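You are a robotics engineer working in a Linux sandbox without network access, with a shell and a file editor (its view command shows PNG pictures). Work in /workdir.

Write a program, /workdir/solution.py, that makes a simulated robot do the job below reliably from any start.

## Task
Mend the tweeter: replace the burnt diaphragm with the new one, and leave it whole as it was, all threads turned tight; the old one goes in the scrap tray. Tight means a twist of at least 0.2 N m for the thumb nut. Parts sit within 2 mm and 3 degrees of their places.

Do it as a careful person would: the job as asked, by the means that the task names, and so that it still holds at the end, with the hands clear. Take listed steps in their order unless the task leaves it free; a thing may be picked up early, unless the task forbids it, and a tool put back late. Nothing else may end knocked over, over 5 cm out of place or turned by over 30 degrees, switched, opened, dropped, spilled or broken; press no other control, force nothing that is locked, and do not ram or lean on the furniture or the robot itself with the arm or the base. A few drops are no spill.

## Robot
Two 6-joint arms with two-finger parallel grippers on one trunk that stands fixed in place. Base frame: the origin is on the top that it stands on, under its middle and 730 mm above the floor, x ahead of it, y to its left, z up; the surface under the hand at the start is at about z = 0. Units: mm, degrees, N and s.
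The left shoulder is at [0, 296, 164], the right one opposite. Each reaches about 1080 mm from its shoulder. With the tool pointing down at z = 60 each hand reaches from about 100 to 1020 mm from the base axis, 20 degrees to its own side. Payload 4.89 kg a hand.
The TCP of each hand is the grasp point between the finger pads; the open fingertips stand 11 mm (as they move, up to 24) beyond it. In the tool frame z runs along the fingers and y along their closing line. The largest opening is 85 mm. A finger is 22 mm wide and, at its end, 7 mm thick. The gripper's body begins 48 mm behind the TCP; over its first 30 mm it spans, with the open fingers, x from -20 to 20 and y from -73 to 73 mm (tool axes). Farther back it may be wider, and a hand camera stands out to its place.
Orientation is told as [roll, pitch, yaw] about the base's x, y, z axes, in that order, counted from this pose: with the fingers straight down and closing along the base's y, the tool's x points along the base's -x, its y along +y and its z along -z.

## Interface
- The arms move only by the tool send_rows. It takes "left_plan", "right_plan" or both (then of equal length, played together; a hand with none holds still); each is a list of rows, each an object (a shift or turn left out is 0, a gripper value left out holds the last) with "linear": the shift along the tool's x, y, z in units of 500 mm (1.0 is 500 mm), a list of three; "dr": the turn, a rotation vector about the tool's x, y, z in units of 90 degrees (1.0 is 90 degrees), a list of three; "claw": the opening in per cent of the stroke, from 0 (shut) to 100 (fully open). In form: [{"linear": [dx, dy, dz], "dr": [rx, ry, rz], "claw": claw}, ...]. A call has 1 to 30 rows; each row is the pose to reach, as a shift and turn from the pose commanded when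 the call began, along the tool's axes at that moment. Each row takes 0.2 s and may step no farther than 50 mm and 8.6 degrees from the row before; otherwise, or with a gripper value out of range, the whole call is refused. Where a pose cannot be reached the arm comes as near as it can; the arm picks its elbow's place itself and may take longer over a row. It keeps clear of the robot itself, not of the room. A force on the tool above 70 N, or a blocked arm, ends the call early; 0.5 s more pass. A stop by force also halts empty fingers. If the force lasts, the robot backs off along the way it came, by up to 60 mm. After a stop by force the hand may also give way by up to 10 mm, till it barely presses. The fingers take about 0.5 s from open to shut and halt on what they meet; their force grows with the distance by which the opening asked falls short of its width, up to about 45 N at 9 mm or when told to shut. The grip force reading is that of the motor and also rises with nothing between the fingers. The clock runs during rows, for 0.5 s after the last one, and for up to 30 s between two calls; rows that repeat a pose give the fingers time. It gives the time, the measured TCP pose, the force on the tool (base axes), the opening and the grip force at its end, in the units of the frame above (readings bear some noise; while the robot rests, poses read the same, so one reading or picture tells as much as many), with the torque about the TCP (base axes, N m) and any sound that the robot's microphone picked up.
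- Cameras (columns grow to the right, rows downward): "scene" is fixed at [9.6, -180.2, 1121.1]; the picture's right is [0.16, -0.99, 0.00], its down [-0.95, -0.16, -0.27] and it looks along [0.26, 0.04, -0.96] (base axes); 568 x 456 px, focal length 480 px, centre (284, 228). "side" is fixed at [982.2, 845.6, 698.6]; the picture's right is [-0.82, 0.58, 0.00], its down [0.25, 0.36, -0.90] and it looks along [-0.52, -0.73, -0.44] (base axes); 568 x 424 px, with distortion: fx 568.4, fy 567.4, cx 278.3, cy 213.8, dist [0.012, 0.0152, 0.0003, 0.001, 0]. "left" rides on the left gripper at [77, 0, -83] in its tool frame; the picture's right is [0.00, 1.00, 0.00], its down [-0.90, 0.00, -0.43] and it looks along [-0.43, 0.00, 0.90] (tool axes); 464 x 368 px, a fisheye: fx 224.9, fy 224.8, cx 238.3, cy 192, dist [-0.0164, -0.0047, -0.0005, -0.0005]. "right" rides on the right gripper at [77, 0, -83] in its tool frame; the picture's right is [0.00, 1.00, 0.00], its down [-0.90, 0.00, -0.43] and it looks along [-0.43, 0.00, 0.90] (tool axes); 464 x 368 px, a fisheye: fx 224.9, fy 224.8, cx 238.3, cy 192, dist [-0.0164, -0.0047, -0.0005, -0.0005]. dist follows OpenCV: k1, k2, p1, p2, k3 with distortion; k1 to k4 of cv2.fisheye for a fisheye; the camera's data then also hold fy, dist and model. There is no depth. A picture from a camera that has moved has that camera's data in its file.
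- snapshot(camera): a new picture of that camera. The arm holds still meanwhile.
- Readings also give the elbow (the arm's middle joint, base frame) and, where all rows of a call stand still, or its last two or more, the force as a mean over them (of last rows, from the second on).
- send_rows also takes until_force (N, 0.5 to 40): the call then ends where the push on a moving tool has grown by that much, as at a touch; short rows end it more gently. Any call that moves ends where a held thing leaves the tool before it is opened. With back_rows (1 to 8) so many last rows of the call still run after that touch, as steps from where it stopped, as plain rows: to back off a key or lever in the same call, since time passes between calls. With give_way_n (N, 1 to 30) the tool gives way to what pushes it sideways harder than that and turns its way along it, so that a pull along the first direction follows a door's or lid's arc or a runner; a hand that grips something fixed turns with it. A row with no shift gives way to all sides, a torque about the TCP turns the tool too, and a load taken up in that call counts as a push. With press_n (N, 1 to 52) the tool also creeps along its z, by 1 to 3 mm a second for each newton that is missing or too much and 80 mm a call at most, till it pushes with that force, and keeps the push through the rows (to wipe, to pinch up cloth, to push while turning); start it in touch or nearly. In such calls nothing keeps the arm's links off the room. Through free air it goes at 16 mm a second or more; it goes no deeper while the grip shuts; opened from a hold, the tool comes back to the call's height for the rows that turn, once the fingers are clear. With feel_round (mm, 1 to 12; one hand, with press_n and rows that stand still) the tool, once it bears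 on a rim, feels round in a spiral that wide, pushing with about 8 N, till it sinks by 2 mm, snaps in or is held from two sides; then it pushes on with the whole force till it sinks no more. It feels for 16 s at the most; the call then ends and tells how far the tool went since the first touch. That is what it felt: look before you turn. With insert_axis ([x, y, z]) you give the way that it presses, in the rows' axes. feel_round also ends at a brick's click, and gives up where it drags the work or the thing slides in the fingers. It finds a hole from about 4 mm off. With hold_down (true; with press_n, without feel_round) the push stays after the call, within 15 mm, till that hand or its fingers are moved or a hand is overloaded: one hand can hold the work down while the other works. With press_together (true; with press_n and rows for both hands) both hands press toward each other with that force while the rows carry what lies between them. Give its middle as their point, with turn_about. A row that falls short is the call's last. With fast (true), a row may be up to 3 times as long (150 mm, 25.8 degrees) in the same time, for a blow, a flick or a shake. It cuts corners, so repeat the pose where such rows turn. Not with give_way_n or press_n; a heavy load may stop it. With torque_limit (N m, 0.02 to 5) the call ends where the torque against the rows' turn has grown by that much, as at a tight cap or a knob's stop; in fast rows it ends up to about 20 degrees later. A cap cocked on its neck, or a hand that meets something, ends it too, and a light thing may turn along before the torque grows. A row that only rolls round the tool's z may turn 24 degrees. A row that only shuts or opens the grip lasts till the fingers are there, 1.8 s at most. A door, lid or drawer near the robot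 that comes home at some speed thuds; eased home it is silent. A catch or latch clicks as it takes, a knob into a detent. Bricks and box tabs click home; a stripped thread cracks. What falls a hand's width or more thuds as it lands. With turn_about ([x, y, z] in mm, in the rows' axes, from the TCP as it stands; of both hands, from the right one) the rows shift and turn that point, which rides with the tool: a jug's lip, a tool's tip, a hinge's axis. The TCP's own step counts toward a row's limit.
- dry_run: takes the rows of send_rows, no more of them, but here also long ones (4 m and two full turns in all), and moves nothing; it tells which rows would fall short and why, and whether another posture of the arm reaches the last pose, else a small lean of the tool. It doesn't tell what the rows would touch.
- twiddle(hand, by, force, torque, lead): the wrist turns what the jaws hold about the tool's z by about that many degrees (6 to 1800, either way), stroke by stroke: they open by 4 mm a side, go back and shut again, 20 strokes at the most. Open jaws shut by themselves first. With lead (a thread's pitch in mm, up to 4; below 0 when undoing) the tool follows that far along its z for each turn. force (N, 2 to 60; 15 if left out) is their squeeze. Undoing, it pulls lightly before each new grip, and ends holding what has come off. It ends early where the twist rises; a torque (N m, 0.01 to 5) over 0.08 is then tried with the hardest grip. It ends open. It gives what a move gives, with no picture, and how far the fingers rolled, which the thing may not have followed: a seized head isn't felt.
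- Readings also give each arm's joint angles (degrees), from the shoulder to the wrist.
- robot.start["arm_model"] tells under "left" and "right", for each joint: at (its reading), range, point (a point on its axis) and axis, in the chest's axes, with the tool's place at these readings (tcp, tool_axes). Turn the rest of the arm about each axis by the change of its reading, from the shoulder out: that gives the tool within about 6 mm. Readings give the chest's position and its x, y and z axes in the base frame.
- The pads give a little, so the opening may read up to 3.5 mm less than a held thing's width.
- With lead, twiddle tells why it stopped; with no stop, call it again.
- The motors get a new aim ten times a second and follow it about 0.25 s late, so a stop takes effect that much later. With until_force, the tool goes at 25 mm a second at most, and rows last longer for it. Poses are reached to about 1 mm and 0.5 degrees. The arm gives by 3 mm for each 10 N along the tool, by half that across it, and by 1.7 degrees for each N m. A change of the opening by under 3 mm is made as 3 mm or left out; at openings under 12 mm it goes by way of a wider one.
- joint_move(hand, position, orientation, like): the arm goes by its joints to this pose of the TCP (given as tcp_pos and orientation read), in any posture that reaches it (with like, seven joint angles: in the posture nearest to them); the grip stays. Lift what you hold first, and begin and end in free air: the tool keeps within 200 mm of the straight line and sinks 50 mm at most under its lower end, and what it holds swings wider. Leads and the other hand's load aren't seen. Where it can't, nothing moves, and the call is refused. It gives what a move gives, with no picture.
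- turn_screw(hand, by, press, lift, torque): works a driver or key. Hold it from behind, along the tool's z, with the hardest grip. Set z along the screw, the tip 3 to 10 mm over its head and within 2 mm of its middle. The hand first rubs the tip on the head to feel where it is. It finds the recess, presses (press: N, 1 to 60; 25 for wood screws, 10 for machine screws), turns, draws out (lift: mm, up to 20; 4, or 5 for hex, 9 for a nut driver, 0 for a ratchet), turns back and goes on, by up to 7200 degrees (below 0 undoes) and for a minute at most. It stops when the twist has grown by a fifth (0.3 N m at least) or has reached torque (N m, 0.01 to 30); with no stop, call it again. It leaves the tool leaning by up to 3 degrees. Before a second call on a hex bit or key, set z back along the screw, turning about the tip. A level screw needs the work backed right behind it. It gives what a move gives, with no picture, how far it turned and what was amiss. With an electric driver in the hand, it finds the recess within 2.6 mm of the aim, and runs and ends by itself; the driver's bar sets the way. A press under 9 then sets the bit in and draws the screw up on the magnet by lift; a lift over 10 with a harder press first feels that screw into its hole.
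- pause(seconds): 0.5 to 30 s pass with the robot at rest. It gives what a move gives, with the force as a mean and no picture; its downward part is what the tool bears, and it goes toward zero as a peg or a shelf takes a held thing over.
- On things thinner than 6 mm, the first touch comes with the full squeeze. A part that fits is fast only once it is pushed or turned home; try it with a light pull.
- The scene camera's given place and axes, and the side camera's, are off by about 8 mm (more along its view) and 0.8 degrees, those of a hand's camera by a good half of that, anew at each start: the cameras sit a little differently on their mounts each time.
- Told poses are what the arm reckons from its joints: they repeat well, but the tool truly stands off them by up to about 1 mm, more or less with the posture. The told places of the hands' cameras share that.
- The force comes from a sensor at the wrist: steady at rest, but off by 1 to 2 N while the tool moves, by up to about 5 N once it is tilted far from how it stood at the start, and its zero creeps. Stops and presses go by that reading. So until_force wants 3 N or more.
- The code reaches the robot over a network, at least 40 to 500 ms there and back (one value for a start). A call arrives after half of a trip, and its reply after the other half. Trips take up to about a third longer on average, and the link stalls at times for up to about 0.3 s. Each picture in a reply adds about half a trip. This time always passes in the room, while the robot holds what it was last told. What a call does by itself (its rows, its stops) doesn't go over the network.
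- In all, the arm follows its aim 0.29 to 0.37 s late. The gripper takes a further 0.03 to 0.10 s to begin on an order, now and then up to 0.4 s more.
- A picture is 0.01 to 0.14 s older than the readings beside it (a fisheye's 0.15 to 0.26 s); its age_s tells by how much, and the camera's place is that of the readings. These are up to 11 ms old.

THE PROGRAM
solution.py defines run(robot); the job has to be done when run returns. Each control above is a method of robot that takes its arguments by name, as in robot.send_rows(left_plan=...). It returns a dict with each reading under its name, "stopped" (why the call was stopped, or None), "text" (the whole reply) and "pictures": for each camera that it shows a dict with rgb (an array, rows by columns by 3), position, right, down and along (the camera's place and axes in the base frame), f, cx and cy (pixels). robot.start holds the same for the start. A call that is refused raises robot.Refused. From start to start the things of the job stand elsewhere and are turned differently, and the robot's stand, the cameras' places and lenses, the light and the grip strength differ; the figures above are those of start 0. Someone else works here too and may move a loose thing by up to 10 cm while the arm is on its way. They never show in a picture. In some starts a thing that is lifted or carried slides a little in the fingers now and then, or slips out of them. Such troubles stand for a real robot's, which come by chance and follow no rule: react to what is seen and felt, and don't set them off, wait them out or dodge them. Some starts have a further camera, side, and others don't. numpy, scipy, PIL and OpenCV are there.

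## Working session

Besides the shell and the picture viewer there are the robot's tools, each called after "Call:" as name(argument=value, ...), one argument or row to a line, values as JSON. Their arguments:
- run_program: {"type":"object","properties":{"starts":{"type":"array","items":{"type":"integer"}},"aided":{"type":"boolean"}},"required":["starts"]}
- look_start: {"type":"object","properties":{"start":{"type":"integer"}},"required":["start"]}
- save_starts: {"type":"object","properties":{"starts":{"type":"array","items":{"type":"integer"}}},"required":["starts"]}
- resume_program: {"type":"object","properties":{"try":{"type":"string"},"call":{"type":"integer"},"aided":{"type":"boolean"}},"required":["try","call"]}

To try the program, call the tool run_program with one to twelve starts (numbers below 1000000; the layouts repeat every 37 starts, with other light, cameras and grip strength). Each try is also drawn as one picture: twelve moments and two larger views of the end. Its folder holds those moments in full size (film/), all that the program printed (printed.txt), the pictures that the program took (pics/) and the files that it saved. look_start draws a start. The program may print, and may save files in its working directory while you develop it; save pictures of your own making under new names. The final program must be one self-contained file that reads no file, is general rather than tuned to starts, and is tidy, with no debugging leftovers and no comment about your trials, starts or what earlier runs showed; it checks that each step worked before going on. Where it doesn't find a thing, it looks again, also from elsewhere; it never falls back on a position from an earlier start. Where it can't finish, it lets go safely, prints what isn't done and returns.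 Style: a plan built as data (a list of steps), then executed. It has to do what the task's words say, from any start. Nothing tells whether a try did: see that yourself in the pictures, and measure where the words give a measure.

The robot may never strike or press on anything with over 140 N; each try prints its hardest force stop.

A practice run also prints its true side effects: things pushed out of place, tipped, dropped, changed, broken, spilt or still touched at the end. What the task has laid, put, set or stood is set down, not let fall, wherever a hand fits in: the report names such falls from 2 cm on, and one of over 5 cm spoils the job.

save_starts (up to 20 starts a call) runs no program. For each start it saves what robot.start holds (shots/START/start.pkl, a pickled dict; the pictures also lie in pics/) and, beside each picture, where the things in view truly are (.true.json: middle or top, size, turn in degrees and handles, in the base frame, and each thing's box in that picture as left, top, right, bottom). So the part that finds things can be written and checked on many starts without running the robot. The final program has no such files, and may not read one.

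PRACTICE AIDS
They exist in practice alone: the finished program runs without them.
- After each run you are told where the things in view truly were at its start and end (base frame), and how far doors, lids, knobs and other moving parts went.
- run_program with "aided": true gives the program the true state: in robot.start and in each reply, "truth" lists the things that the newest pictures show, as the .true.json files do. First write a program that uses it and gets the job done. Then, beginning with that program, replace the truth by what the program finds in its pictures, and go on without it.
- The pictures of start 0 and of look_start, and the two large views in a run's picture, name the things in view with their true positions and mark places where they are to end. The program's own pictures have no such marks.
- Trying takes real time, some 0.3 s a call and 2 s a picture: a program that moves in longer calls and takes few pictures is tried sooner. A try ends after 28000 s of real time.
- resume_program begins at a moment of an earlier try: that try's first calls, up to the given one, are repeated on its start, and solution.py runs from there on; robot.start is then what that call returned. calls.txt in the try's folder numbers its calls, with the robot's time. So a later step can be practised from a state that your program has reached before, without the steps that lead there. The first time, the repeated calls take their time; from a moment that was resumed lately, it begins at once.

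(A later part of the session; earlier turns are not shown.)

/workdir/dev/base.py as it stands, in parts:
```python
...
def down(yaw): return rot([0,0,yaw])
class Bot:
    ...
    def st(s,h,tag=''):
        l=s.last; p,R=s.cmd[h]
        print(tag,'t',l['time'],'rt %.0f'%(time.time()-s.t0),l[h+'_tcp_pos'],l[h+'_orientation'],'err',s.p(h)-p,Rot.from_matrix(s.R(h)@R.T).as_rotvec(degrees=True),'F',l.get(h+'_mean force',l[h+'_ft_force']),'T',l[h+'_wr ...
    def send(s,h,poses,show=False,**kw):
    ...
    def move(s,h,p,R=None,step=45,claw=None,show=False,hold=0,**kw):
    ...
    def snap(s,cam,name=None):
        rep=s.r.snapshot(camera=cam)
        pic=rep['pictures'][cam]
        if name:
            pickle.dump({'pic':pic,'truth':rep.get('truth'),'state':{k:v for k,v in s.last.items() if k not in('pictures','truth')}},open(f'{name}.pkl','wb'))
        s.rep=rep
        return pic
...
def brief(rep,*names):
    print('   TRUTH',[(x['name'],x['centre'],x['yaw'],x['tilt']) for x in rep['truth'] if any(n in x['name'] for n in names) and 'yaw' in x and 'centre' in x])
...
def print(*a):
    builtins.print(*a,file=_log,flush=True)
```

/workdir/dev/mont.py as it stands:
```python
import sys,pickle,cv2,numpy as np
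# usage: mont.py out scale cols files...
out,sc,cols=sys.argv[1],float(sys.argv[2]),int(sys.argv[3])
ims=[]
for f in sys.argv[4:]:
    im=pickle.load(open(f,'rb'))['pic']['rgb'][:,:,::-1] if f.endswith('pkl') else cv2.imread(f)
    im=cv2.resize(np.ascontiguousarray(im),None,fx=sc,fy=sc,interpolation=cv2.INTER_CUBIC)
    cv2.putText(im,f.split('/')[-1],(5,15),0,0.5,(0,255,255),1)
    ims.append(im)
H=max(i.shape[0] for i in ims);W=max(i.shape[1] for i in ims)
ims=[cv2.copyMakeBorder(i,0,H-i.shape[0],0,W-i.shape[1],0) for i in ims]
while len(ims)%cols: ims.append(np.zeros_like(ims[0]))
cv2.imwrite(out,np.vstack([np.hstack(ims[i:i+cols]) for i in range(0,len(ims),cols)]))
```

View /workdir/v/a.png

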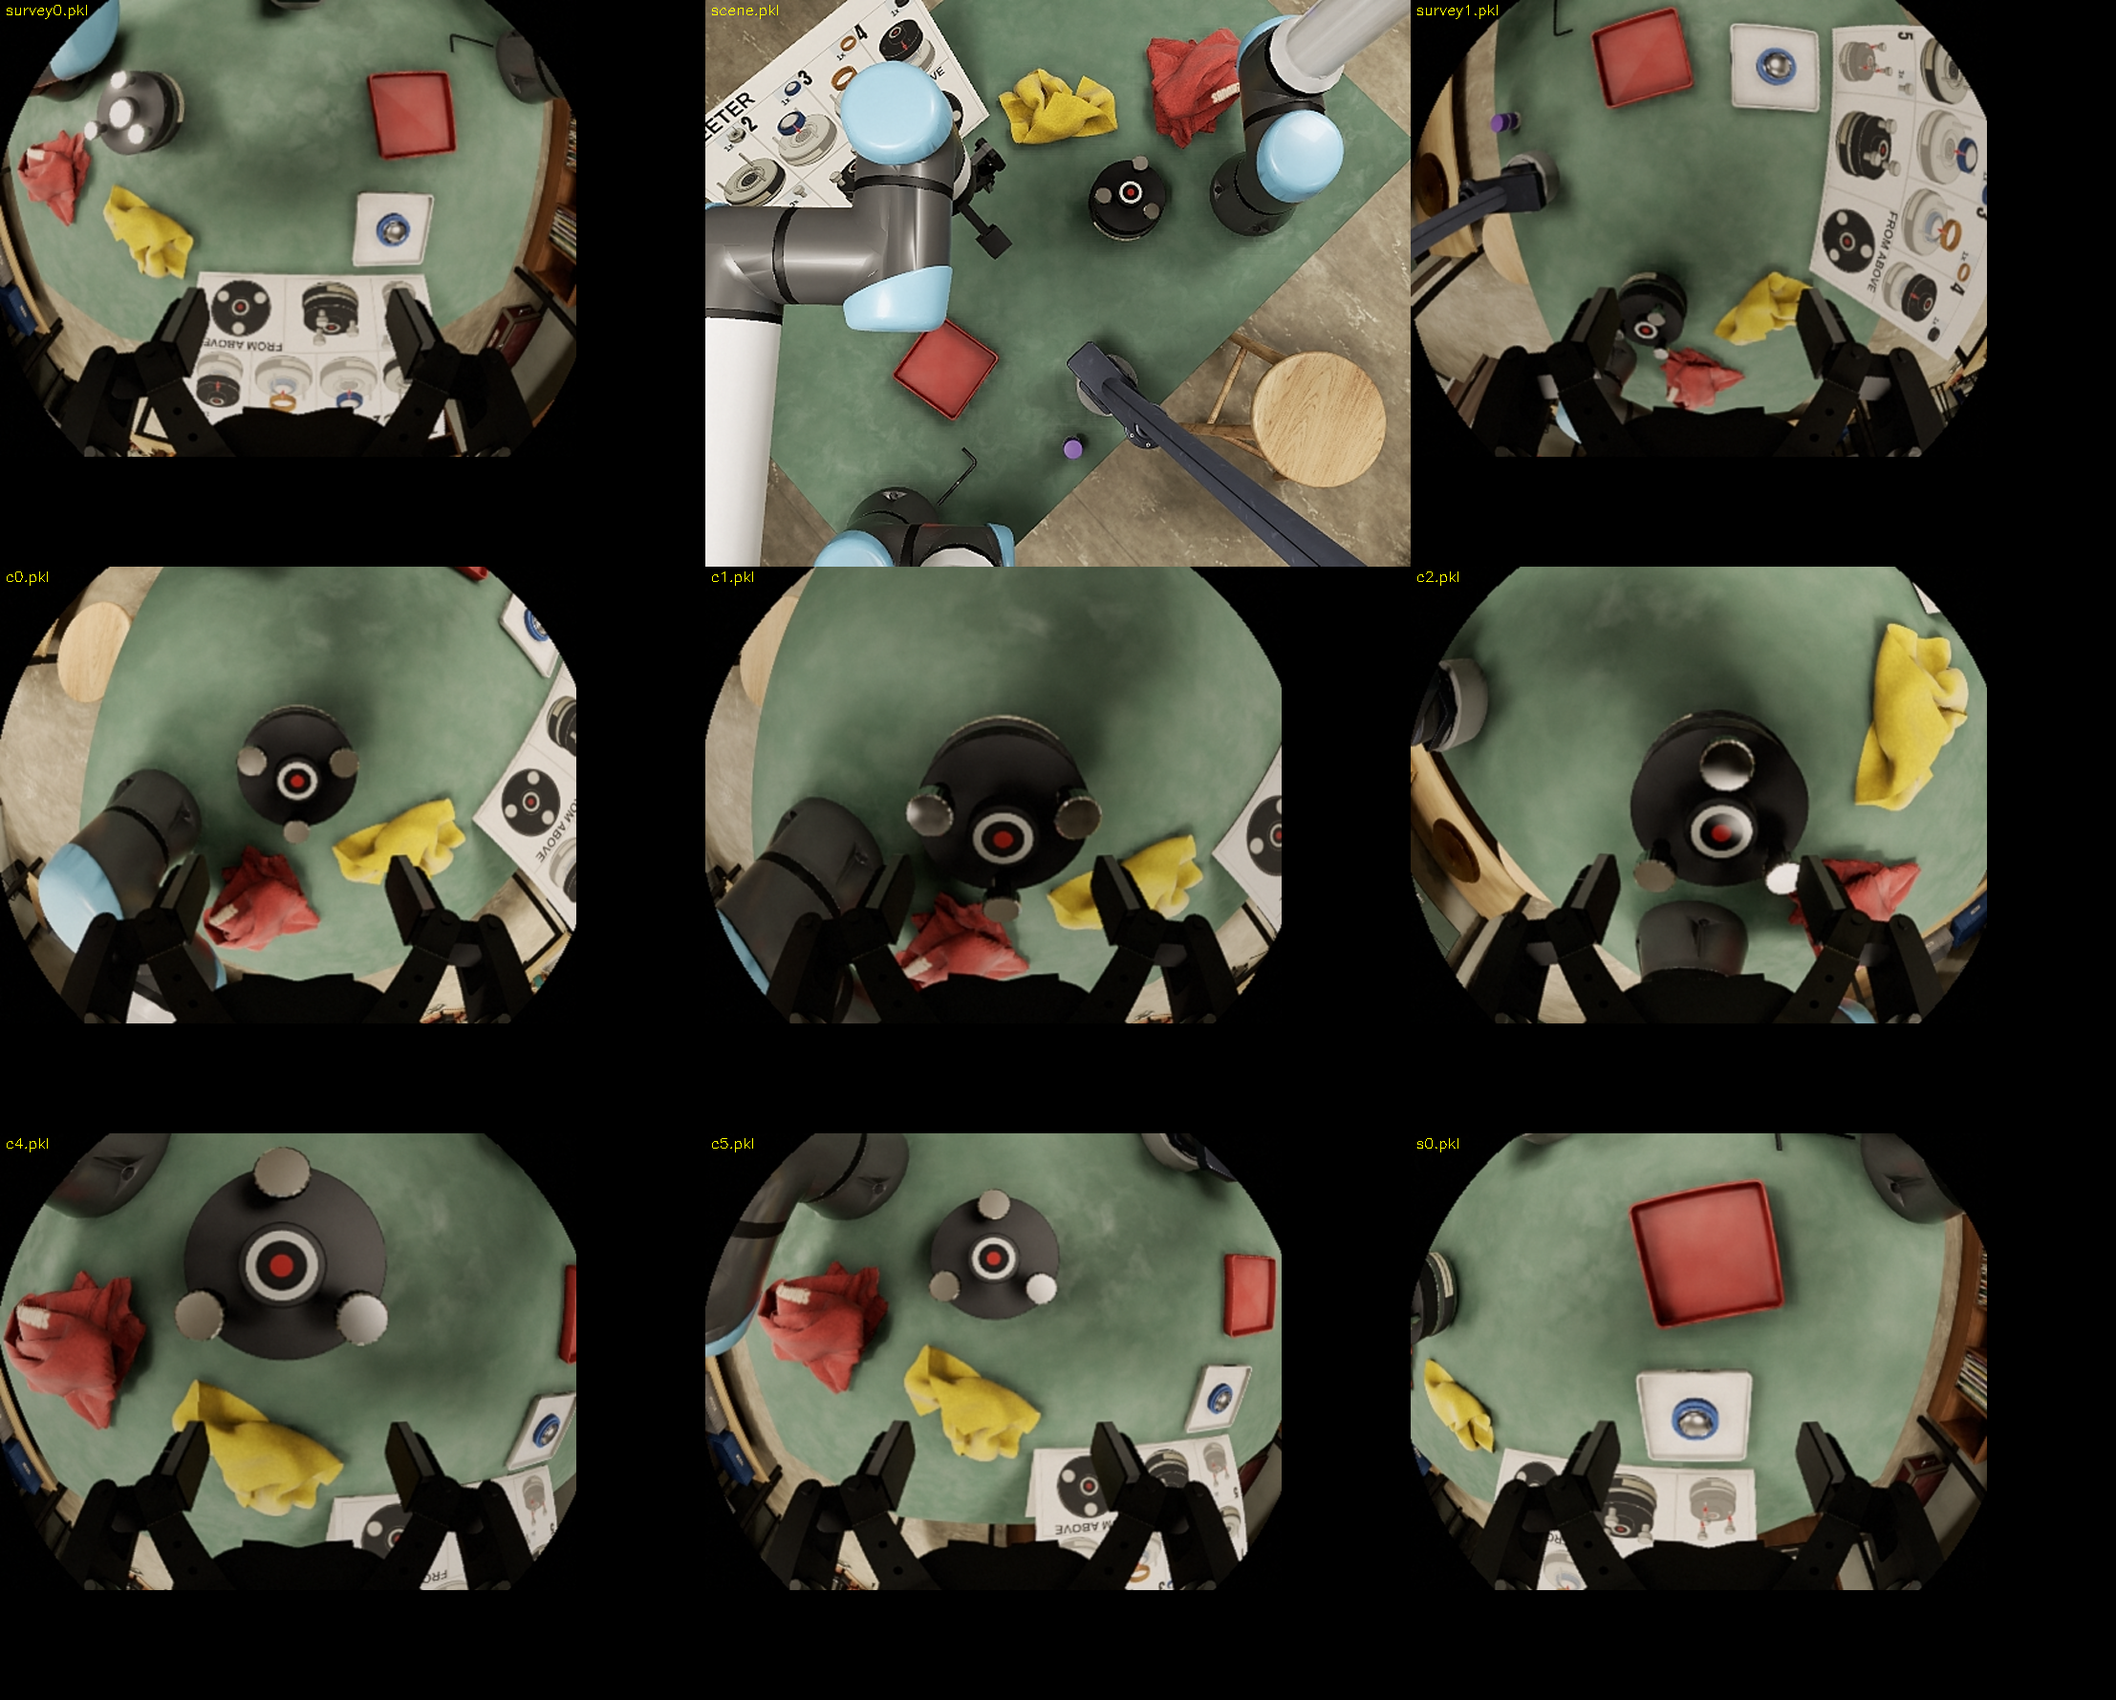

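```bash
cd /workdir; cat > dev/e12.py <<'E'
def dry(b,h,poses):
    p0,Ra=b.cmd[h]; out=[]
    for p,R in poses:
        d=Ra.T@(np.array(p,float)-p0); rv=Rot.from_matrix(Ra.T@R).as_rotvec(degrees=True)
        out.append({'linear':list(map(float,d/500)),'dr':list(map(float,rv/90))})
    return b.r.dry_run(**{h+'_plan':out})['text']
def swing(b,target=-110):
    h='left'; am=b.r.start['arm_model'][h]; c=np.array(am['point'][0][:2])
    p,R=b.cmd[h]; b.move(h,[p[0],p[1],max(p[2],340)])
    p,R=b.cmd[h]; d=-(target-b.last[h+'_joint angles'][0]); n=int(np.ceil(abs(d)/4.0)); poses=[]
    r0=np.linalg.norm(p[:2]-c)
    for i in range(1,n+1):
        Q=Rot.from_euler('z',d*i/n,degrees=True).as_matrix()
        q=Q@np.r_[p[:2]-c,0]*(r0+(480-r0)*i/n)/r0; poses.append((np.r_[c+q[:2],p[2]],Q@R,None))
    for i in range(0,n,30): b.send(h,poses[i:i+30])
    b.st(h,'swung'); print(b.last[h+'_joint angles'])
def run(robot):
    b=Bot(robot); h='right'
    swing(b); b.snap('left','leftcam')
    p=b.p(h); b.move(h,[p[0],p[1],max(330,p[2])]); b.move(h,[300,0,330],down(0),hold=1); b.snap(h,'survey0'); b.st(h,'survey')
    allt=robot.start['truth']+b.rep['truth']
    G=lambda n:[t for t in allt if t['name']==n][0]
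    m=G('tweeter magnet'); c=np.array(m['centre'][:2])
    b.snap('scene','scene'); brief(b.rep,'magnet','nut')
    b.move(h,[330,-130,330],down(0),hold=1); b.snap(h,'survey1')
    b.move(h,[*c,250],down(-30),hold=1); b.snap(h,'c0'); b.st(h,'c0')
    for k in range(3):
        a=np.radians(m['yaw']+90+120*k); n=c+46*np.array([np.cos(a),np.sin(a)])
        print('nut',n,dry(b,h,[([*n,123],down(-30-15*i)) for i in range(0,10)]))
        print('nut',n,dry(b,h,[([*n,123],down(-30+15*i)) for i in range(0,17)]))
    for y in range(-120,181,60):
        print('centre',y,dry(b,h,[([*c,200],down(-30)),([*c,200],down((y-30)/2)),([*c,73],down(y))]))
    b.move(h,[*c,150],down(-30),hold=1); b.snap(h,'c1'); b.st(h,'c1')
    for i,y in enumerate((-110,50)):
        b.move(h,[*c,150],down(y),hold=1); b.snap(h,f'c{2+i}'); b.st(h,'c')
    b.move(h,[*c,150],down(0))
    for i,(o,z,y) in enumerate((((77,0),150,0),((77,0),250,0),((50,70),180,0),((77,-50),180,0),((20,0),150,0))):
        b.move(h,[*(c+o),z],down(y),hold=1); b.snap(h,f'c{4+i}'); b.st(h,'c')
    d=np.array(G('diaphragm')['centre'][:2])
    b.move(h,[*d,200],down(0),hold=1); b.snap(h,'d0')
    b.move(h,[*(d+[60,0]),110],hold=1); b.snap(h,'d1')
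    b.move(h,[*d,70],hold=1); b.snap(h,'d2')
    b.move(h,[*d,29],hold=1); b.snap(h,'d3'); b.st(h,'d3'); b.move(h,[*d,200])
    s=np.array(G('scrap tray')['centre'][:2])
    b.move(h,[*(s+[77,0]),200],hold=1); b.snap(h,'s0'); b.st(h,'s0')
    b.move(h,[*s,130],hold=1); b.snap(h,'s1'); b.st(h,'s1')
    print('scrap',dry(b,h,[([*s,29],down(0))]))
    b.snap('scene'); brief(b.rep,'magnet','nut')
E
cat dev/base.py dev/e12.py > solution.py
```

```text
(no output)
```

Call:
run_program(
  starts=[93,81,68,69,46,79,49,54],
  aided=true,
)

```text
start 93: the program ran to its end; ended at 64 s after 56 calls; force stops 0; side effects: none; picture: runs/015_start93/film.png
truly, at the start (base frame, mm): tweeter magnet middle [195.0, -229.0, 45.0], turned -163.0 degrees; diaphragm middle [398.0, 160.0, 15.0], turned -89.0 degrees; back cover middle [195.0, -229.0, 73.0], turned -163.0 degrees; thumb nut middle [208.0, -273.0, 96.0], turned -163.0 degrees; thumb nut middle [226.0, -196.0, 96.0], turned -163.0 degrees; thumb nut middle [150.0, -219.0, 96.0], turned -163.0 degrees; scrap top [204.0, 175.0, 4.0], turned -78.0 degrees; tweeter leaflet middle [584.0, 31.0, 133.0], turned -91.0 degrees; red band t-shirt middle [268.0, -487.0, 27.0], its own corners (two of the hem, then the upper outer ends) [[188.0, -450.0, 2.0], [296.0, -590.0, 2.0], [317.0, -529.0, 25.0], [260.0, -394.0, 1.0]], the middle of its top edge [347.0, -508.0, 2.0], 21% lying open; white spares tray middle [398.0, 160.0, 8.0], turned -89.0 degrees; duster middle [411.0, -269.0, 17.0], its own corners [[501.0, -216.0, 1.0], [453.0, -267.0, 1.0], [425.0, -354.0, 2.0], [424.0, -280.0, 47.0]], 30% lying open
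truly, at the end (base frame, mm): tweeter magnet middle [195.0, -229.0, 45.0], turned -163.0 degrees; diaphragm middle [398.0, 160.0, 15.0], turned -89.0 degrees; back cover middle [195.0, -229.0, 73.0], turned -163.0 degrees; thumb nut middle [208.0, -273.0, 96.0], turned -163.0 degrees; thumb nut middle [226.0, -196.0, 96.0], turned -163.0 degrees; thumb nut middle [150.0, -219.0, 96.0], turned -163.0 degrees; scrap top [204.0, 175.0, 4.0], turned -78.0 degrees; scrap tray middle [204.0, 175.0, 12.0], turned -78.0 degrees; hex key middle [65.0, 290.0, 3.0], turned -86.0 degrees; white spares tray middle [398.0, 160.0, 8.0], turned -89.0 degrees; string wax stick middle [-35.0, 110.0, 28.0], turned 163.0 degrees; tweeter leaflet middle [584.0, 31.0, 133.0], turned -91.0 degrees

start 81: the program ran to its end; ended at 60 s after 56 calls; force stops 0; side effects: none; picture: runs/015_start81/film.png
truly, at the start (base frame, mm): tweeter magnet middle [167.0, -193.0, 45.0], turned -148.0 degrees; diaphragm middle [395.0, 163.0, 15.0], turned -91.0 degrees; back cover middle [167.0, -193.0, 73.0], turned -148.0 degrees; thumb nut middle [191.0, -232.0, 96.0], turned -148.0 degrees; thumb nut middle [189.0, -152.0, 96.0], turned -148.0 degrees; thumb nut middle [121.0, -194.0, 96.0], turned -148.0 degrees; scrap top [202.0, 216.0, 4.0], turned -93.0 degrees; tweeter leaflet middle [594.0, 30.0, 133.0], turned -90.0 degrees; red band t-shirt middle [268.0, -488.0, 27.0], its own corners (two of the hem, then the upper outer ends) [[188.0, -450.0, 2.0], [296.0, -590.0, 2.0], [317.0, -529.0, 25.0], [260.0, -394.0, 1.0]], the middle of its top edge [347.0, -509.0, 2.0], 21% lying open; duster middle [411.0, -269.0, 17.0], its own corners [[500.0, -216.0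, 1.0], [453.0, -267.0, 1.0], [425.0, -354.0, 2.0], [423.0, -280.0, 47.0]], 30% lying open; white spares tray middle [395.0, 163.0, 8.0], turned -91.0 degrees
truly, at the end (base frame, mm): tweeter magnet middle [167.0, -193.0, 45.0], turned -148.0 degrees; diaphragm middle [395.0, 163.0, 15.0], turned -91.0 degrees; back cover middle [167.0, -193.0, 73.0], turned -148.0 degrees; thumb nut middle [191.0, -232.0, 96.0], turned -148.0 degrees; thumb nut middle [189.0, -152.0, 96.0], turned -148.0 degrees; thumb nut middle [121.0, -194.0, 96.0], turned -148.0 degrees; scrap top [202.0, 216.0, 4.0], turned -93.0 degrees; scrap tray middle [202.0, 216.0, 12.0], turned -93.0 degrees; hex key middle [65.0, 290.0, 3.0], turned -86.0 degrees; white spares tray middle [395.0, 163.0, 8.0], turned -91.0 degrees; string wax stick middle [-35.0, 110.0, 28.0], turned 163.0 degrees; tweeter leaflet middle [594.0, 30.0, 133.0], turned -90.0 degrees

start 68: the program ran to its end; ended at 66 s after 56 calls; force stops 0; side effects: none; picture: runs/015_start68/film.png
truly, at the start (base frame, mm): tweeter magnet middle [147.0, -154.0, 45.0], turned -123.0 degrees; diaphragm middle [410.0, 153.0, 15.0], turned -86.0 degrees; back cover middle [147.0, -154.0, 73.0], turned -123.0 degrees; thumb nut middle [186.0, -179.0, 96.0], turned -123.0 degrees; thumb nut middle [150.0, -108.0, 96.0], turned -123.0 degrees; thumb nut middle [106.0, -175.0, 96.0], turned -123.0 degrees; scrap top [208.0, 113.0, 4.0], turned -81.0 degrees; tweeter leaflet middle [594.0, 30.0, 133.0], turned -90.0 degrees; red band t-shirt middle [268.0, -488.0, 27.0], its own corners (two of the hem, then the upper outer ends) [[188.0, -450.0, 2.0], [296.0, -590.0, 2.0], [317.0, -529.0, 25.0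], [260.0, -394.0, 1.0]], the middle of its top edge [347.0, -509.0, 2.0], 21% lying open; duster middle [411.0, -269.0, 17.0], its own corners [[500.0, -216.0, 1.0], [453.0, -267.0, 1.0], [425.0, -354.0, 2.0], [423.0, -280.0, 47.0]], 30% lying open; white spares tray middle [410.0, 153.0, 8.0], turned -86.0 degrees
truly, at the end (base frame, mm): tweeter magnet middle [147.0, -154.0, 45.0], turned -123.0 degrees; diaphragm middle [410.0, 153.0, 15.0], turned -86.0 degrees; back cover middle [147.0, -154.0, 73.0], turned -123.0 degrees; thumb nut middle [186.0, -179.0, 96.0], turned -123.0 degrees; thumb nut middle [150.0, -108.0, 96.0], turned -123.0 degrees; thumb nut middle [106.0, -175.0, 96.0], turned -123.0 degrees; scrap top [208.0, 113.0, 4.0], turned -81.0 degrees; scrap tray middle [208.0, 113.0, 12.0], turned -81.0 degrees; white spares tray middle [410.0, 153.0, 8.0], turned -86.0 degrees; hex key middle [65.0, 290.0, 3.0], turned -86.0 degrees; string wax stick middle [-35.0, 110.0, 28.0], turned 163.0 degrees; tweeter leaflet middle [594.0, 30.0, 133.0], turned -90.0 degrees; duster middle [411.0, -269.0, 17.0], its own corners [[500.0, -216.0, 1.0], [453.0, -267.0, 1.0], [425.0, -354.0, 2.0], [423.0, -280.0, 47.0]], 30% lying open

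start 69: the program ran to its end; ended at 53 s after 56 calls; force stops 0; side effects: none; picture: runs/015_start69/film.png
truly, at the start (base frame, mm): tweeter magnet middle [118.0, -114.0, 45.0], turned -95.0 degrees; diaphragm middle [405.0, 182.0, 15.0], turned -90.0 degrees; back cover middle [118.0, -114.0, 73.0], turned -95.0 degrees; thumb nut middle [163.0, -118.0, 96.0], turned -95.0 degrees; thumb nut middle [98.0, -73.0, 96.0], turned -95.0 degrees; thumb nut middle [91.0, -152.0, 96.0], turned -95.0 degrees; scrap top [241.0, 39.0, 4.0], turned -177.0 degrees; tweeter leaflet middle [594.0, 30.0, 133.0], turned -90.0 degrees; red band t-shirt middle [268.0, -488.0, 27.0], its own corners (two of the hem, then the upper outer ends) [[188.0, -450.0, 2.0], [296.0, -590.0, 2.0], [317.0, -529.0, 25.0], [260.0, -394.0, 1.0]], the middle of its top edge [347.0, -509.0, 2.0], 21% lying open; white spares tray middle [405.0, 182.0, 8.0], turned -90.0 degrees; duster middle [411.0, -269.0, 17.0], its own corners [[500.0, -216.0, 1.0], [453.0, -267.0, 1.0], [425.0, -354.0, 2.0], [423.0, -280.0, 47.0]], 30% lying open; scrap tray middle [241.0, 39.0, 12.0], turned -177.0 degrees
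truly, at the end (base frame, mm): tweeter magnet middle [118.0, -114.0, 45.0], turned -95.0 degrees; diaphragm middle [405.0, 182.0, 15.0], turned -90.0 degrees; back cover middle [118.0, -114.0, 73.0], turned -95.0 degrees; thumb nut middle [163.0, -118.0, 96.0], turned -95.0 degrees; thumb nut middle [98.0, -73.0, 96.0], turned -95.0 degrees; thumb nut middle [91.0, -152.0, 96.0], turned -95.0 degrees; scrap top [241.0, 39.0, 4.0], turned -177.0 degrees; scrap tray middle [241.0, 39.0, 12.0], turned -177.0 degrees; white spares tray middle [405.0, 182.0, 8.0], turned -90.0 degrees; string wax stick middle [-35.0, 110.0, 28.0], turned 163.0 degrees; hex key middle [65.0, 290.0, 3.0], turned -86.0 degrees; tweeter leaflet middle [594.0, 30.0, 133.0], turned -90.0 degrees; duster middle [411.0, -269.0, 17.0], its own corners [[500.0, -216.0, 1.0], [453.0, -267.0, 1.0], [425.0, -354.0, 2.0], [423.0, -280.0, 47.0]], 30% lying open

start 46: the program ran to its end; ended at 49 s after 55 calls; force stops 0; side effects: none; picture: runs/015_start46/film.png
truly, at the start (base frame, mm): tweeter magnet middle [147.0, -18.0, 45.0], turned -57.0 degrees; diaphragm middle [397.0, 165.0, 15.0], turned -95.0 degrees; back cover middle [147.0, -18.0, 73.0], turned -57.0 degrees; thumb nut middle [186.0, 7.0, 96.0], turned -57.0 degrees; thumb nut middle [106.0, 3.0, 96.0], turned -57.0 degrees; thumb nut middle [150.0, -64.0, 96.0], turned -57.0 degrees; scrap top [193.0, 206.0, 4.0], turned -102.0 degrees; tweeter leaflet middle [594.0, 30.0, 133.0], turned -90.0 degrees; white spares tray middle [397.0, 165.0, 8.0], turned -95.0 degrees; duster middle [411.0, -269.0, 17.0], its own corners [[500.0, -216.0, 1.0], [453.0, -267.0, 1.0], [425.0, -354.0, 2.0], [423.0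, -280.0, 47.0]], 30% lying open; scrap tray middle [193.0, 206.0, 12.0], turned -102.0 degrees
truly, at the end (base frame, mm): tweeter magnet middle [147.0, -18.0, 45.0], turned -57.0 degrees; diaphragm middle [397.0, 165.0, 15.0], turned -95.0 degrees; back cover middle [147.0, -18.0, 73.0], turned -57.0 degrees; thumb nut middle [186.0, 7.0, 96.0], turned -57.0 degrees; thumb nut middle [106.0, 3.0, 96.0], turned -57.0 degrees; thumb nut middle [150.0, -64.0, 96.0], turned -57.0 degrees; scrap top [193.0, 206.0, 4.0], turned -102.0 degrees; scrap tray middle [193.0, 206.0, 12.0], turned -102.0 degrees; hex key middle [65.0, 290.0, 3.0], turned -86.0 degrees; white spares tray middle [397.0, 165.0, 8.0], turned -95.0 degrees; string wax stick middle [-35.0, 110.0, 28.0], turned 163.0 degrees; tweeter leaflet middle [594.0, 30.0, 133.0], turned -90.0 degrees

start 79: the program ran to its end; ended at 61 s after 56 calls; force stops 0; side effects: none; picture: runs/015_start79/film.png
truly, at the start (base frame, mm): tweeter magnet middle [188.0, -170.0, 45.0], turned -35.0 degrees; diaphragm middle [401.0, 215.0, 15.0], turned -93.0 degrees; back cover middle [188.0, -170.0, 73.0], turned -35.0 degrees; thumb nut middle [215.0, -132.0, 96.0], turned -35.0 degrees; thumb nut middle [143.0, -166.0, 96.0], turned -35.0 degrees; thumb nut middle [208.0, -211.0, 96.0], turned -35.0 degrees; scrap top [227.0, 163.0, 4.0], turned -108.0 degrees; tweeter leaflet middle [594.0, 30.0, 133.0], turned -90.0 degrees; duster middle [411.0, -269.0, 17.0], its own corners [[500.0, -216.0, 1.0], [453.0, -267.0, 1.0], [425.0, -354.0, 2.0], [423.0, -280.0, 47.0]], 30% lying open; white spares tray middle [401.0, 215.0, 8.0], turned -93.0 degrees; red band t-shirt middle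 [268.0, -488.0, 27.0], its own corners (two of the hem, then the upper outer ends) [[188.0, -450.0, 2.0], [296.0, -590.0, 2.0], [317.0, -529.0, 25.0], [260.0, -394.0, 1.0]], the middle of its top edge [347.0, -509.0, 2.0], 21% lying open; scrap tray middle [227.0, 163.0, 12.0], turned -108.0 degrees
truly, at the end (base frame, mm): tweeter magnet middle [188.0, -170.0, 45.0], turned -35.0 degrees; diaphragm middle [401.0, 215.0, 15.0], turned -93.0 degrees; back cover middle [188.0, -170.0, 73.0], turned -35.0 degrees; thumb nut middle [215.0, -132.0, 96.0], turned -35.0 degrees; thumb nut middle [143.0, -166.0, 96.0], turned -35.0 degrees; thumb nut middle [208.0, -211.0, 96.0], turned -35.0 degrees; scrap top [227.0, 163.0, 4.0], turned -108.0 degrees; scrap tray middle [227.0, 163.0, 12.0], turned -108.0 degrees; white spares tray middle [401.0, 215.0, 8.0], turned -93.0 degrees; hex key middle [65.0, 290.0, 3.0], turned -86.0 degrees; string wax stick middle [-35.0, 110.0, 28.0], turned 163.0 degrees; tweeter leaflet middle [594.0, 30.0, 133.0], turned -90.0 degrees

start 49: the program ran to its end; ended at 44 s after 55 calls; force stops 0; side effects: none; picture: runs/015_start49/film.png
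truly, at the start (base frame, mm): tweeter magnet middle [201.0, 25.0, 45.0], turned -92.0 degrees; diaphragm middle [398.0, 192.0, 15.0], turned -91.0 degrees; back cover middle [201.0, 25.0, 73.0], turned -92.0 degrees; thumb nut middle [247.0, 23.0, 96.0], turned -92.0 degrees; thumb nut middle [180.0, 65.0, 96.0], turned -92.0 degrees; thumb nut middle [177.0, -14.0, 96.0], turned -92.0 degrees; scrap top [178.0, 185.0, 4.0], turned -81.0 degrees; tweeter leaflet middle [588.0, 42.0, 133.0], turned -91.0 degrees; duster middle [411.0, -269.0, 17.0], its own corners [[501.0, -216.0, 1.0], [453.0, -267.0, 1.0], [425.0, -354.0, 2.0], [424.0, -280.0, 47.0]], 30% lying open; white spares tray middle [398.0, 192.0, 8.0], turned -91.0 degrees
truly, at the end (base frame, mm): tweeter magnet middle [201.0, 25.0, 45.0], turned -92.0 degrees; diaphragm middle [398.0, 192.0, 15.0], turned -91.0 degrees; back cover middle [201.0, 25.0, 73.0], turned -92.0 degrees; thumb nut middle [247.0, 23.0, 96.0], turned -92.0 degrees; thumb nut middle [180.0, 65.0, 96.0], turned -92.0 degrees; thumb nut middle [177.0, -14.0, 96.0], turned -92.0 degrees; scrap top [178.0, 185.0, 4.0], turned -81.0 degrees; scrap tray middle [178.0, 185.0, 12.0], turned -81.0 degrees; hex key middle [65.0, 290.0, 3.0], turned -86.0 degrees; string wax stick middle [-35.0, 110.0, 28.0], turned 163.0 degrees; white spares tray middle [398.0, 192.0, 8.0], turned -91.0 degrees; tweeter leaflet middle [588.0, 42.0, 133.0], turned -91.0 degrees

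start 54: the program ran to its end; ended at 59 s after 56 calls; force stops 0; side effects: none; picture: runs/015_start54/film.png
truly, at the start (base frame, mm): tweeter magnet middle [396.0, -37.0, 45.0], turned -109.0 degrees; diaphragm middle [398.0, 162.0, 15.0], turned -87.0 degrees; back cover middle [396.0, -37.0, 73.0], turned -109.0 degrees; thumb nut middle [440.0, -52.0, 96.0], turned -109.0 degrees; thumb nut middle [387.0, 8.0, 96.0], turned -109.0 degrees; thumb nut middle [361.0, -67.0, 96.0], turned -109.0 degrees; scrap top [206.0, 169.0, 4.0], turned -68.0 degrees; tweeter leaflet middle [590.0, 43.0, 133.0], turned -90.0 degrees; white spares tray middle [398.0, 162.0, 8.0], turned -87.0 degrees; duster middle [411.0, -269.0, 17.0], its own corners [[500.0, -216.0, 1.0], [453.0, -267.0, 1.0], [425.0, -354.0, 2.0], [423.0, -280.0, 47.0]], 30% lying open; scrap tray middle [206.0, 169.0, 12.0], turned -68.0 degrees
truly, at the end (base frame, mm): tweeter magnet middle [396.0, -37.0, 45.0], turned -109.0 degrees; diaphragm middle [398.0, 162.0, 15.0], turned -87.0 degrees; back cover middle [396.0, -37.0, 73.0], turned -109.0 degrees; thumb nut middle [440.0, -52.0, 96.0], turned -109.0 degrees; thumb nut middle [387.0, 8.0, 96.0], turned -109.0 degrees; thumb nut middle [361.0, -67.0, 96.0], turned -109.0 degrees; scrap top [206.0, 169.0, 4.0], turned -68.0 degrees; scrap tray middle [206.0, 169.0, 12.0], turned -68.0 degrees; hex key middle [65.0, 290.0, 3.0], turned -86.0 degrees; white spares tray middle [398.0, 162.0, 8.0], turned -87.0 degrees; string wax stick middle [-35.0, 110.0, 28.0], turned 163.0 degrees; tweeter leaflet middle [590.0, 43.0, 133.0], turned -90.0 degrees
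```

```bash
cd /workdir; for s in 93 81 68 69 46 79 49 54; do echo == $s; grep -E "^(nut|centre|swung|STOP|scrap)" runs/015_start$s/log.txt | grep -v "every row" | sed 's/right hand would fall short//; s/the arm would meet/meet/; s/short by.*//' | grep -v "joint 6" | cut -c1-150; done; grep -h "^c " runs/015_start{93,69,54}/log.txt | cut -c1-110;  python dev/mont.py v/a.png 1.0 4 runs/015_start93/{leftcam,scene,survey0,survey1}.pkl runs/015_start54/{leftcam,scene,survey0,survey1}.pkl runs/015_start69/{d0,d1,d2,d3}.pkl
```

```text
== 93
swung t 10.0 rt 13 [-9.2, 895.4, 339.5] [-0.1, -0.1, 139.0] err [ 0.42  0.48 -0.5 ] [ 0.14  0.01 -0.1 ] F [0.4, -0.6, 1.3] T [0.09, 0.05, -0.01] w 85.
nut [ 208.45 -272.99] : row 4, 5, 6, 7, 8, 9, 10 (row 4: meet the robot's body; 
nut [ 208.45 -272.99] : row 3, 4, 5, 6, 7, 8, 9, 10, 11, 12, 13, 14, 15, 16, 17 (row 3: meet the robot's body; 
== 81
swung t 10.3 rt 13 [-3.2, 895.6, 340.2] [-0.4, 0.2, 146.2] err [ 0.1  -0.21  0.2 ] [ 0.22 -0.39  0.  ] F [-0.9, -0.1, -0.4] T [0.03, -0.14, 0.01] w 85
== 68
swung t 10.9 rt 14 [-12.3, 894.4, 340.1] [-0.2, 0.1, 141.7] err [-0.17 -0.15  0.1 ] [ 0.1 -0.2 -0.1] F [0.8, 0.4, -0.3] T [-0.05, 0.12, 0.0] w 85.3 gf
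== 69
swung t 10.2 rt 13 [-8.0, 894.4, 339.7] [-0.1, 0.1, 138.6] err [ 0.53 -0.68 -0.3 ] [ 0.01 -0.14  0.2 ] F [-0.3, 0.0, -0.3] T [-0.01, -0.04, 0.01] w 85
== 46
swung t 7.5 rt 8 [31.1, 898.8, 339.3] [-0.3, 0.0, 114.3] err [-0.21 -0.34 -0.7 ] [ 0.21 -0.23  0.1 ] F [0.8, 0.1, -0.5] T [-0.02, 0.12, 0.0] w 85.3 gf
== 79
swung t 10.4 rt 12 [-4.7, 895.7, 338.9] [0.1, 0.3, 147.0] err [-0.04  0.07 -1.1 ] [-0.16 -0.25  0.1 ] F [0.0, -0.1, 0.0] T [0.01, 0.04, 0.0] w 85.2 gf
== 49
swung t 6.8 rt 9 [13.2, 897.9, 341.4] [0.0, 0.0, 100.0] err [-0.48  0.14 -0.5 ] [ 0.   0.  -0.1] F [0.2, 0.5, -0.3] T [-0.07, 0.04, 0.02] w 85.1 gf 0.
== 54
swung t 9.1 rt 11 [15.3, 897.6, 339.5] [-0.3, 0.2, 122.5] err [-0.32 -0.34 -0.5 ] [ 0.16 -0.25  0.1 ] F [0.1, 0.0, 0.4] T [0.01, 0.01, 0.0] w 85.2 gf 
c t 28.5 rt 52 [195.1, -229.4, 149.5] [0.0, 0.0, -110.0] err [ 0.1 -0.4 -0.5] [ 0. -0.  0.] F [0.1, 0.0, 0.9] 
c t 34.1 rt 60 [195.0, -229.1, 149.7] [0.1, -0.1, 50.0] err [ 0.  -0.1 -0.3] [0.14 0.01 0.  ] F [-0.2, -0.7, 0
c t 38.3 rt 68 [271.9, -229.3, 150.0] [0.1, 0.0, 0.1] err [-0.1 -0.3  0. ] [0.1 0.  0.1] F [-0.9, -1.1, 0.8] T
c t 40.5 rt 72 [271.7, -229.2, 249.7] [0.1, -0.1, 0.0] err [-0.3 -0.2 -0.3] [ 0.1 -0.1  0. ] F [0.2, -0.8, 0.4
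c t 42.6 rt 76 [245.0, -159.1, 180.0] [0.0, -0.1, 0.0] err [ 0.  -0.1  0. ] [-0.  -0.1 -0. ] F [0.6, -1.1, 1.0
c t 44.8 rt 79 [271.6, -278.7, 180.0] [0.1, -0.1, 0.0] err [-0.4  0.3  0. ] [ 0.1 -0.1  0. ] F [-0.4, -1.2, 0.
c t 46.8 rt 84 [214.3, -229.4, 149.9] [0.0, -0.1, 0.0] err [-0.7 -0.4 -0.1] [-0.  -0.1 -0. ] F [-0.7, -0.9, 0.
c t 25.1 rt 44 [117.1, -114.3, 149.2] [-0.2, -0.2, -109.9] err [-0.9 -0.3 -0.8] [-0.12  0.26  0.1 ] F [0.0, -0
c t 30.2 rt 52 [117.3, -114.1, 149.0] [-0.1, 0.0, 50.3] err [-0.7 -0.1 -1. ] [-0.06 -0.08  0.3 ] F [-0.1, -0.4
c t 33.6 rt 58 [194.6, -114.8, 149.5] [-0.2, 0.1, 0.0] err [-0.4 -0.8 -0.5] [-0.2  0.1  0. ] F [-0.7, 0.3, -0.
c t 35.2 rt 62 [194.4, -114.1, 249.6] [-0.1, 0.0, 0.0] err [-0.6 -0.1 -0.4] [-0.1 -0.  -0. ] F [-0.4, -0.2, -0
c t 36.9 rt 66 [166.9, -44.6, 179.1] [-0.2, 0.1, 0.0] err [-1.1 -0.6 -0.9] [-0.2  0.1  0. ] F [0.0, -0.7, -0.1
c t 38.6 rt 70 [194.4, -164.0, 179.5] [-0.1, 0.1, 0.0] err [-0.6  0.  -0.5] [-0.1  0.1  0. ] F [-0.2, -0.1, 0.
c t 40.1 rt 73 [137.0, -114.3, 149.4] [-0.2, 0.0, 0.0] err [-1.  -0.3 -0.6] [-0.2 -0.  -0. ] F [0.1, 0.1, 0.0]
c t 26.5 rt 49 [395.4, -37.2, 150.1] [0.0, -0.1, -109.8] err [-0.6 -0.2  0.1] [-0.09  0.03  0.2 ] F [-0.2, -0.
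c t 32.0 rt 58 [395.6, -37.1, 149.7] [0.2, -0.1, 49.8] err [-0.4 -0.1 -0.3] [ 0.21  0.09 -0.2 ] F [0.0, 0.1, 0
c t 36.0 rt 64 [472.4, -37.3, 149.8] [0.1, -0.1, -0.1] err [-0.6 -0.3 -0.2] [ 0.1 -0.1 -0.1] F [0.0, -0.2, -0.
c t 38.0 rt 68 [472.3, -37.3, 250.0] [0.1, -0.2, -0.1] err [-0.7 -0.3  0. ] [ 0.1 -0.2 -0.1] F [0.0, -0.2, -0.
c t 40.1 rt 71 [445.1, 33.0, 179.7] [0.1, -0.2, -0.1] err [-0.9  0.  -0.3] [ 0.1 -0.2 -0.1] F [0.2, -0.5, 0.1]
c t 42.2 rt 75 [472.4, -87.2, 179.7] [0.0, -0.1, 0.0] err [-0.6 -0.2 -0.3] [-0.  -0.1 -0. ] F [-0.3, -0.1, -0.
c t 44.1 rt 78 [415.5, -36.9, 149.6] [-0.1, -0.1, 0.0] err [-0.5  0.1 -0.4] [-0.1 -0.1 -0. ] F [0.1, -0.3, -0.
```

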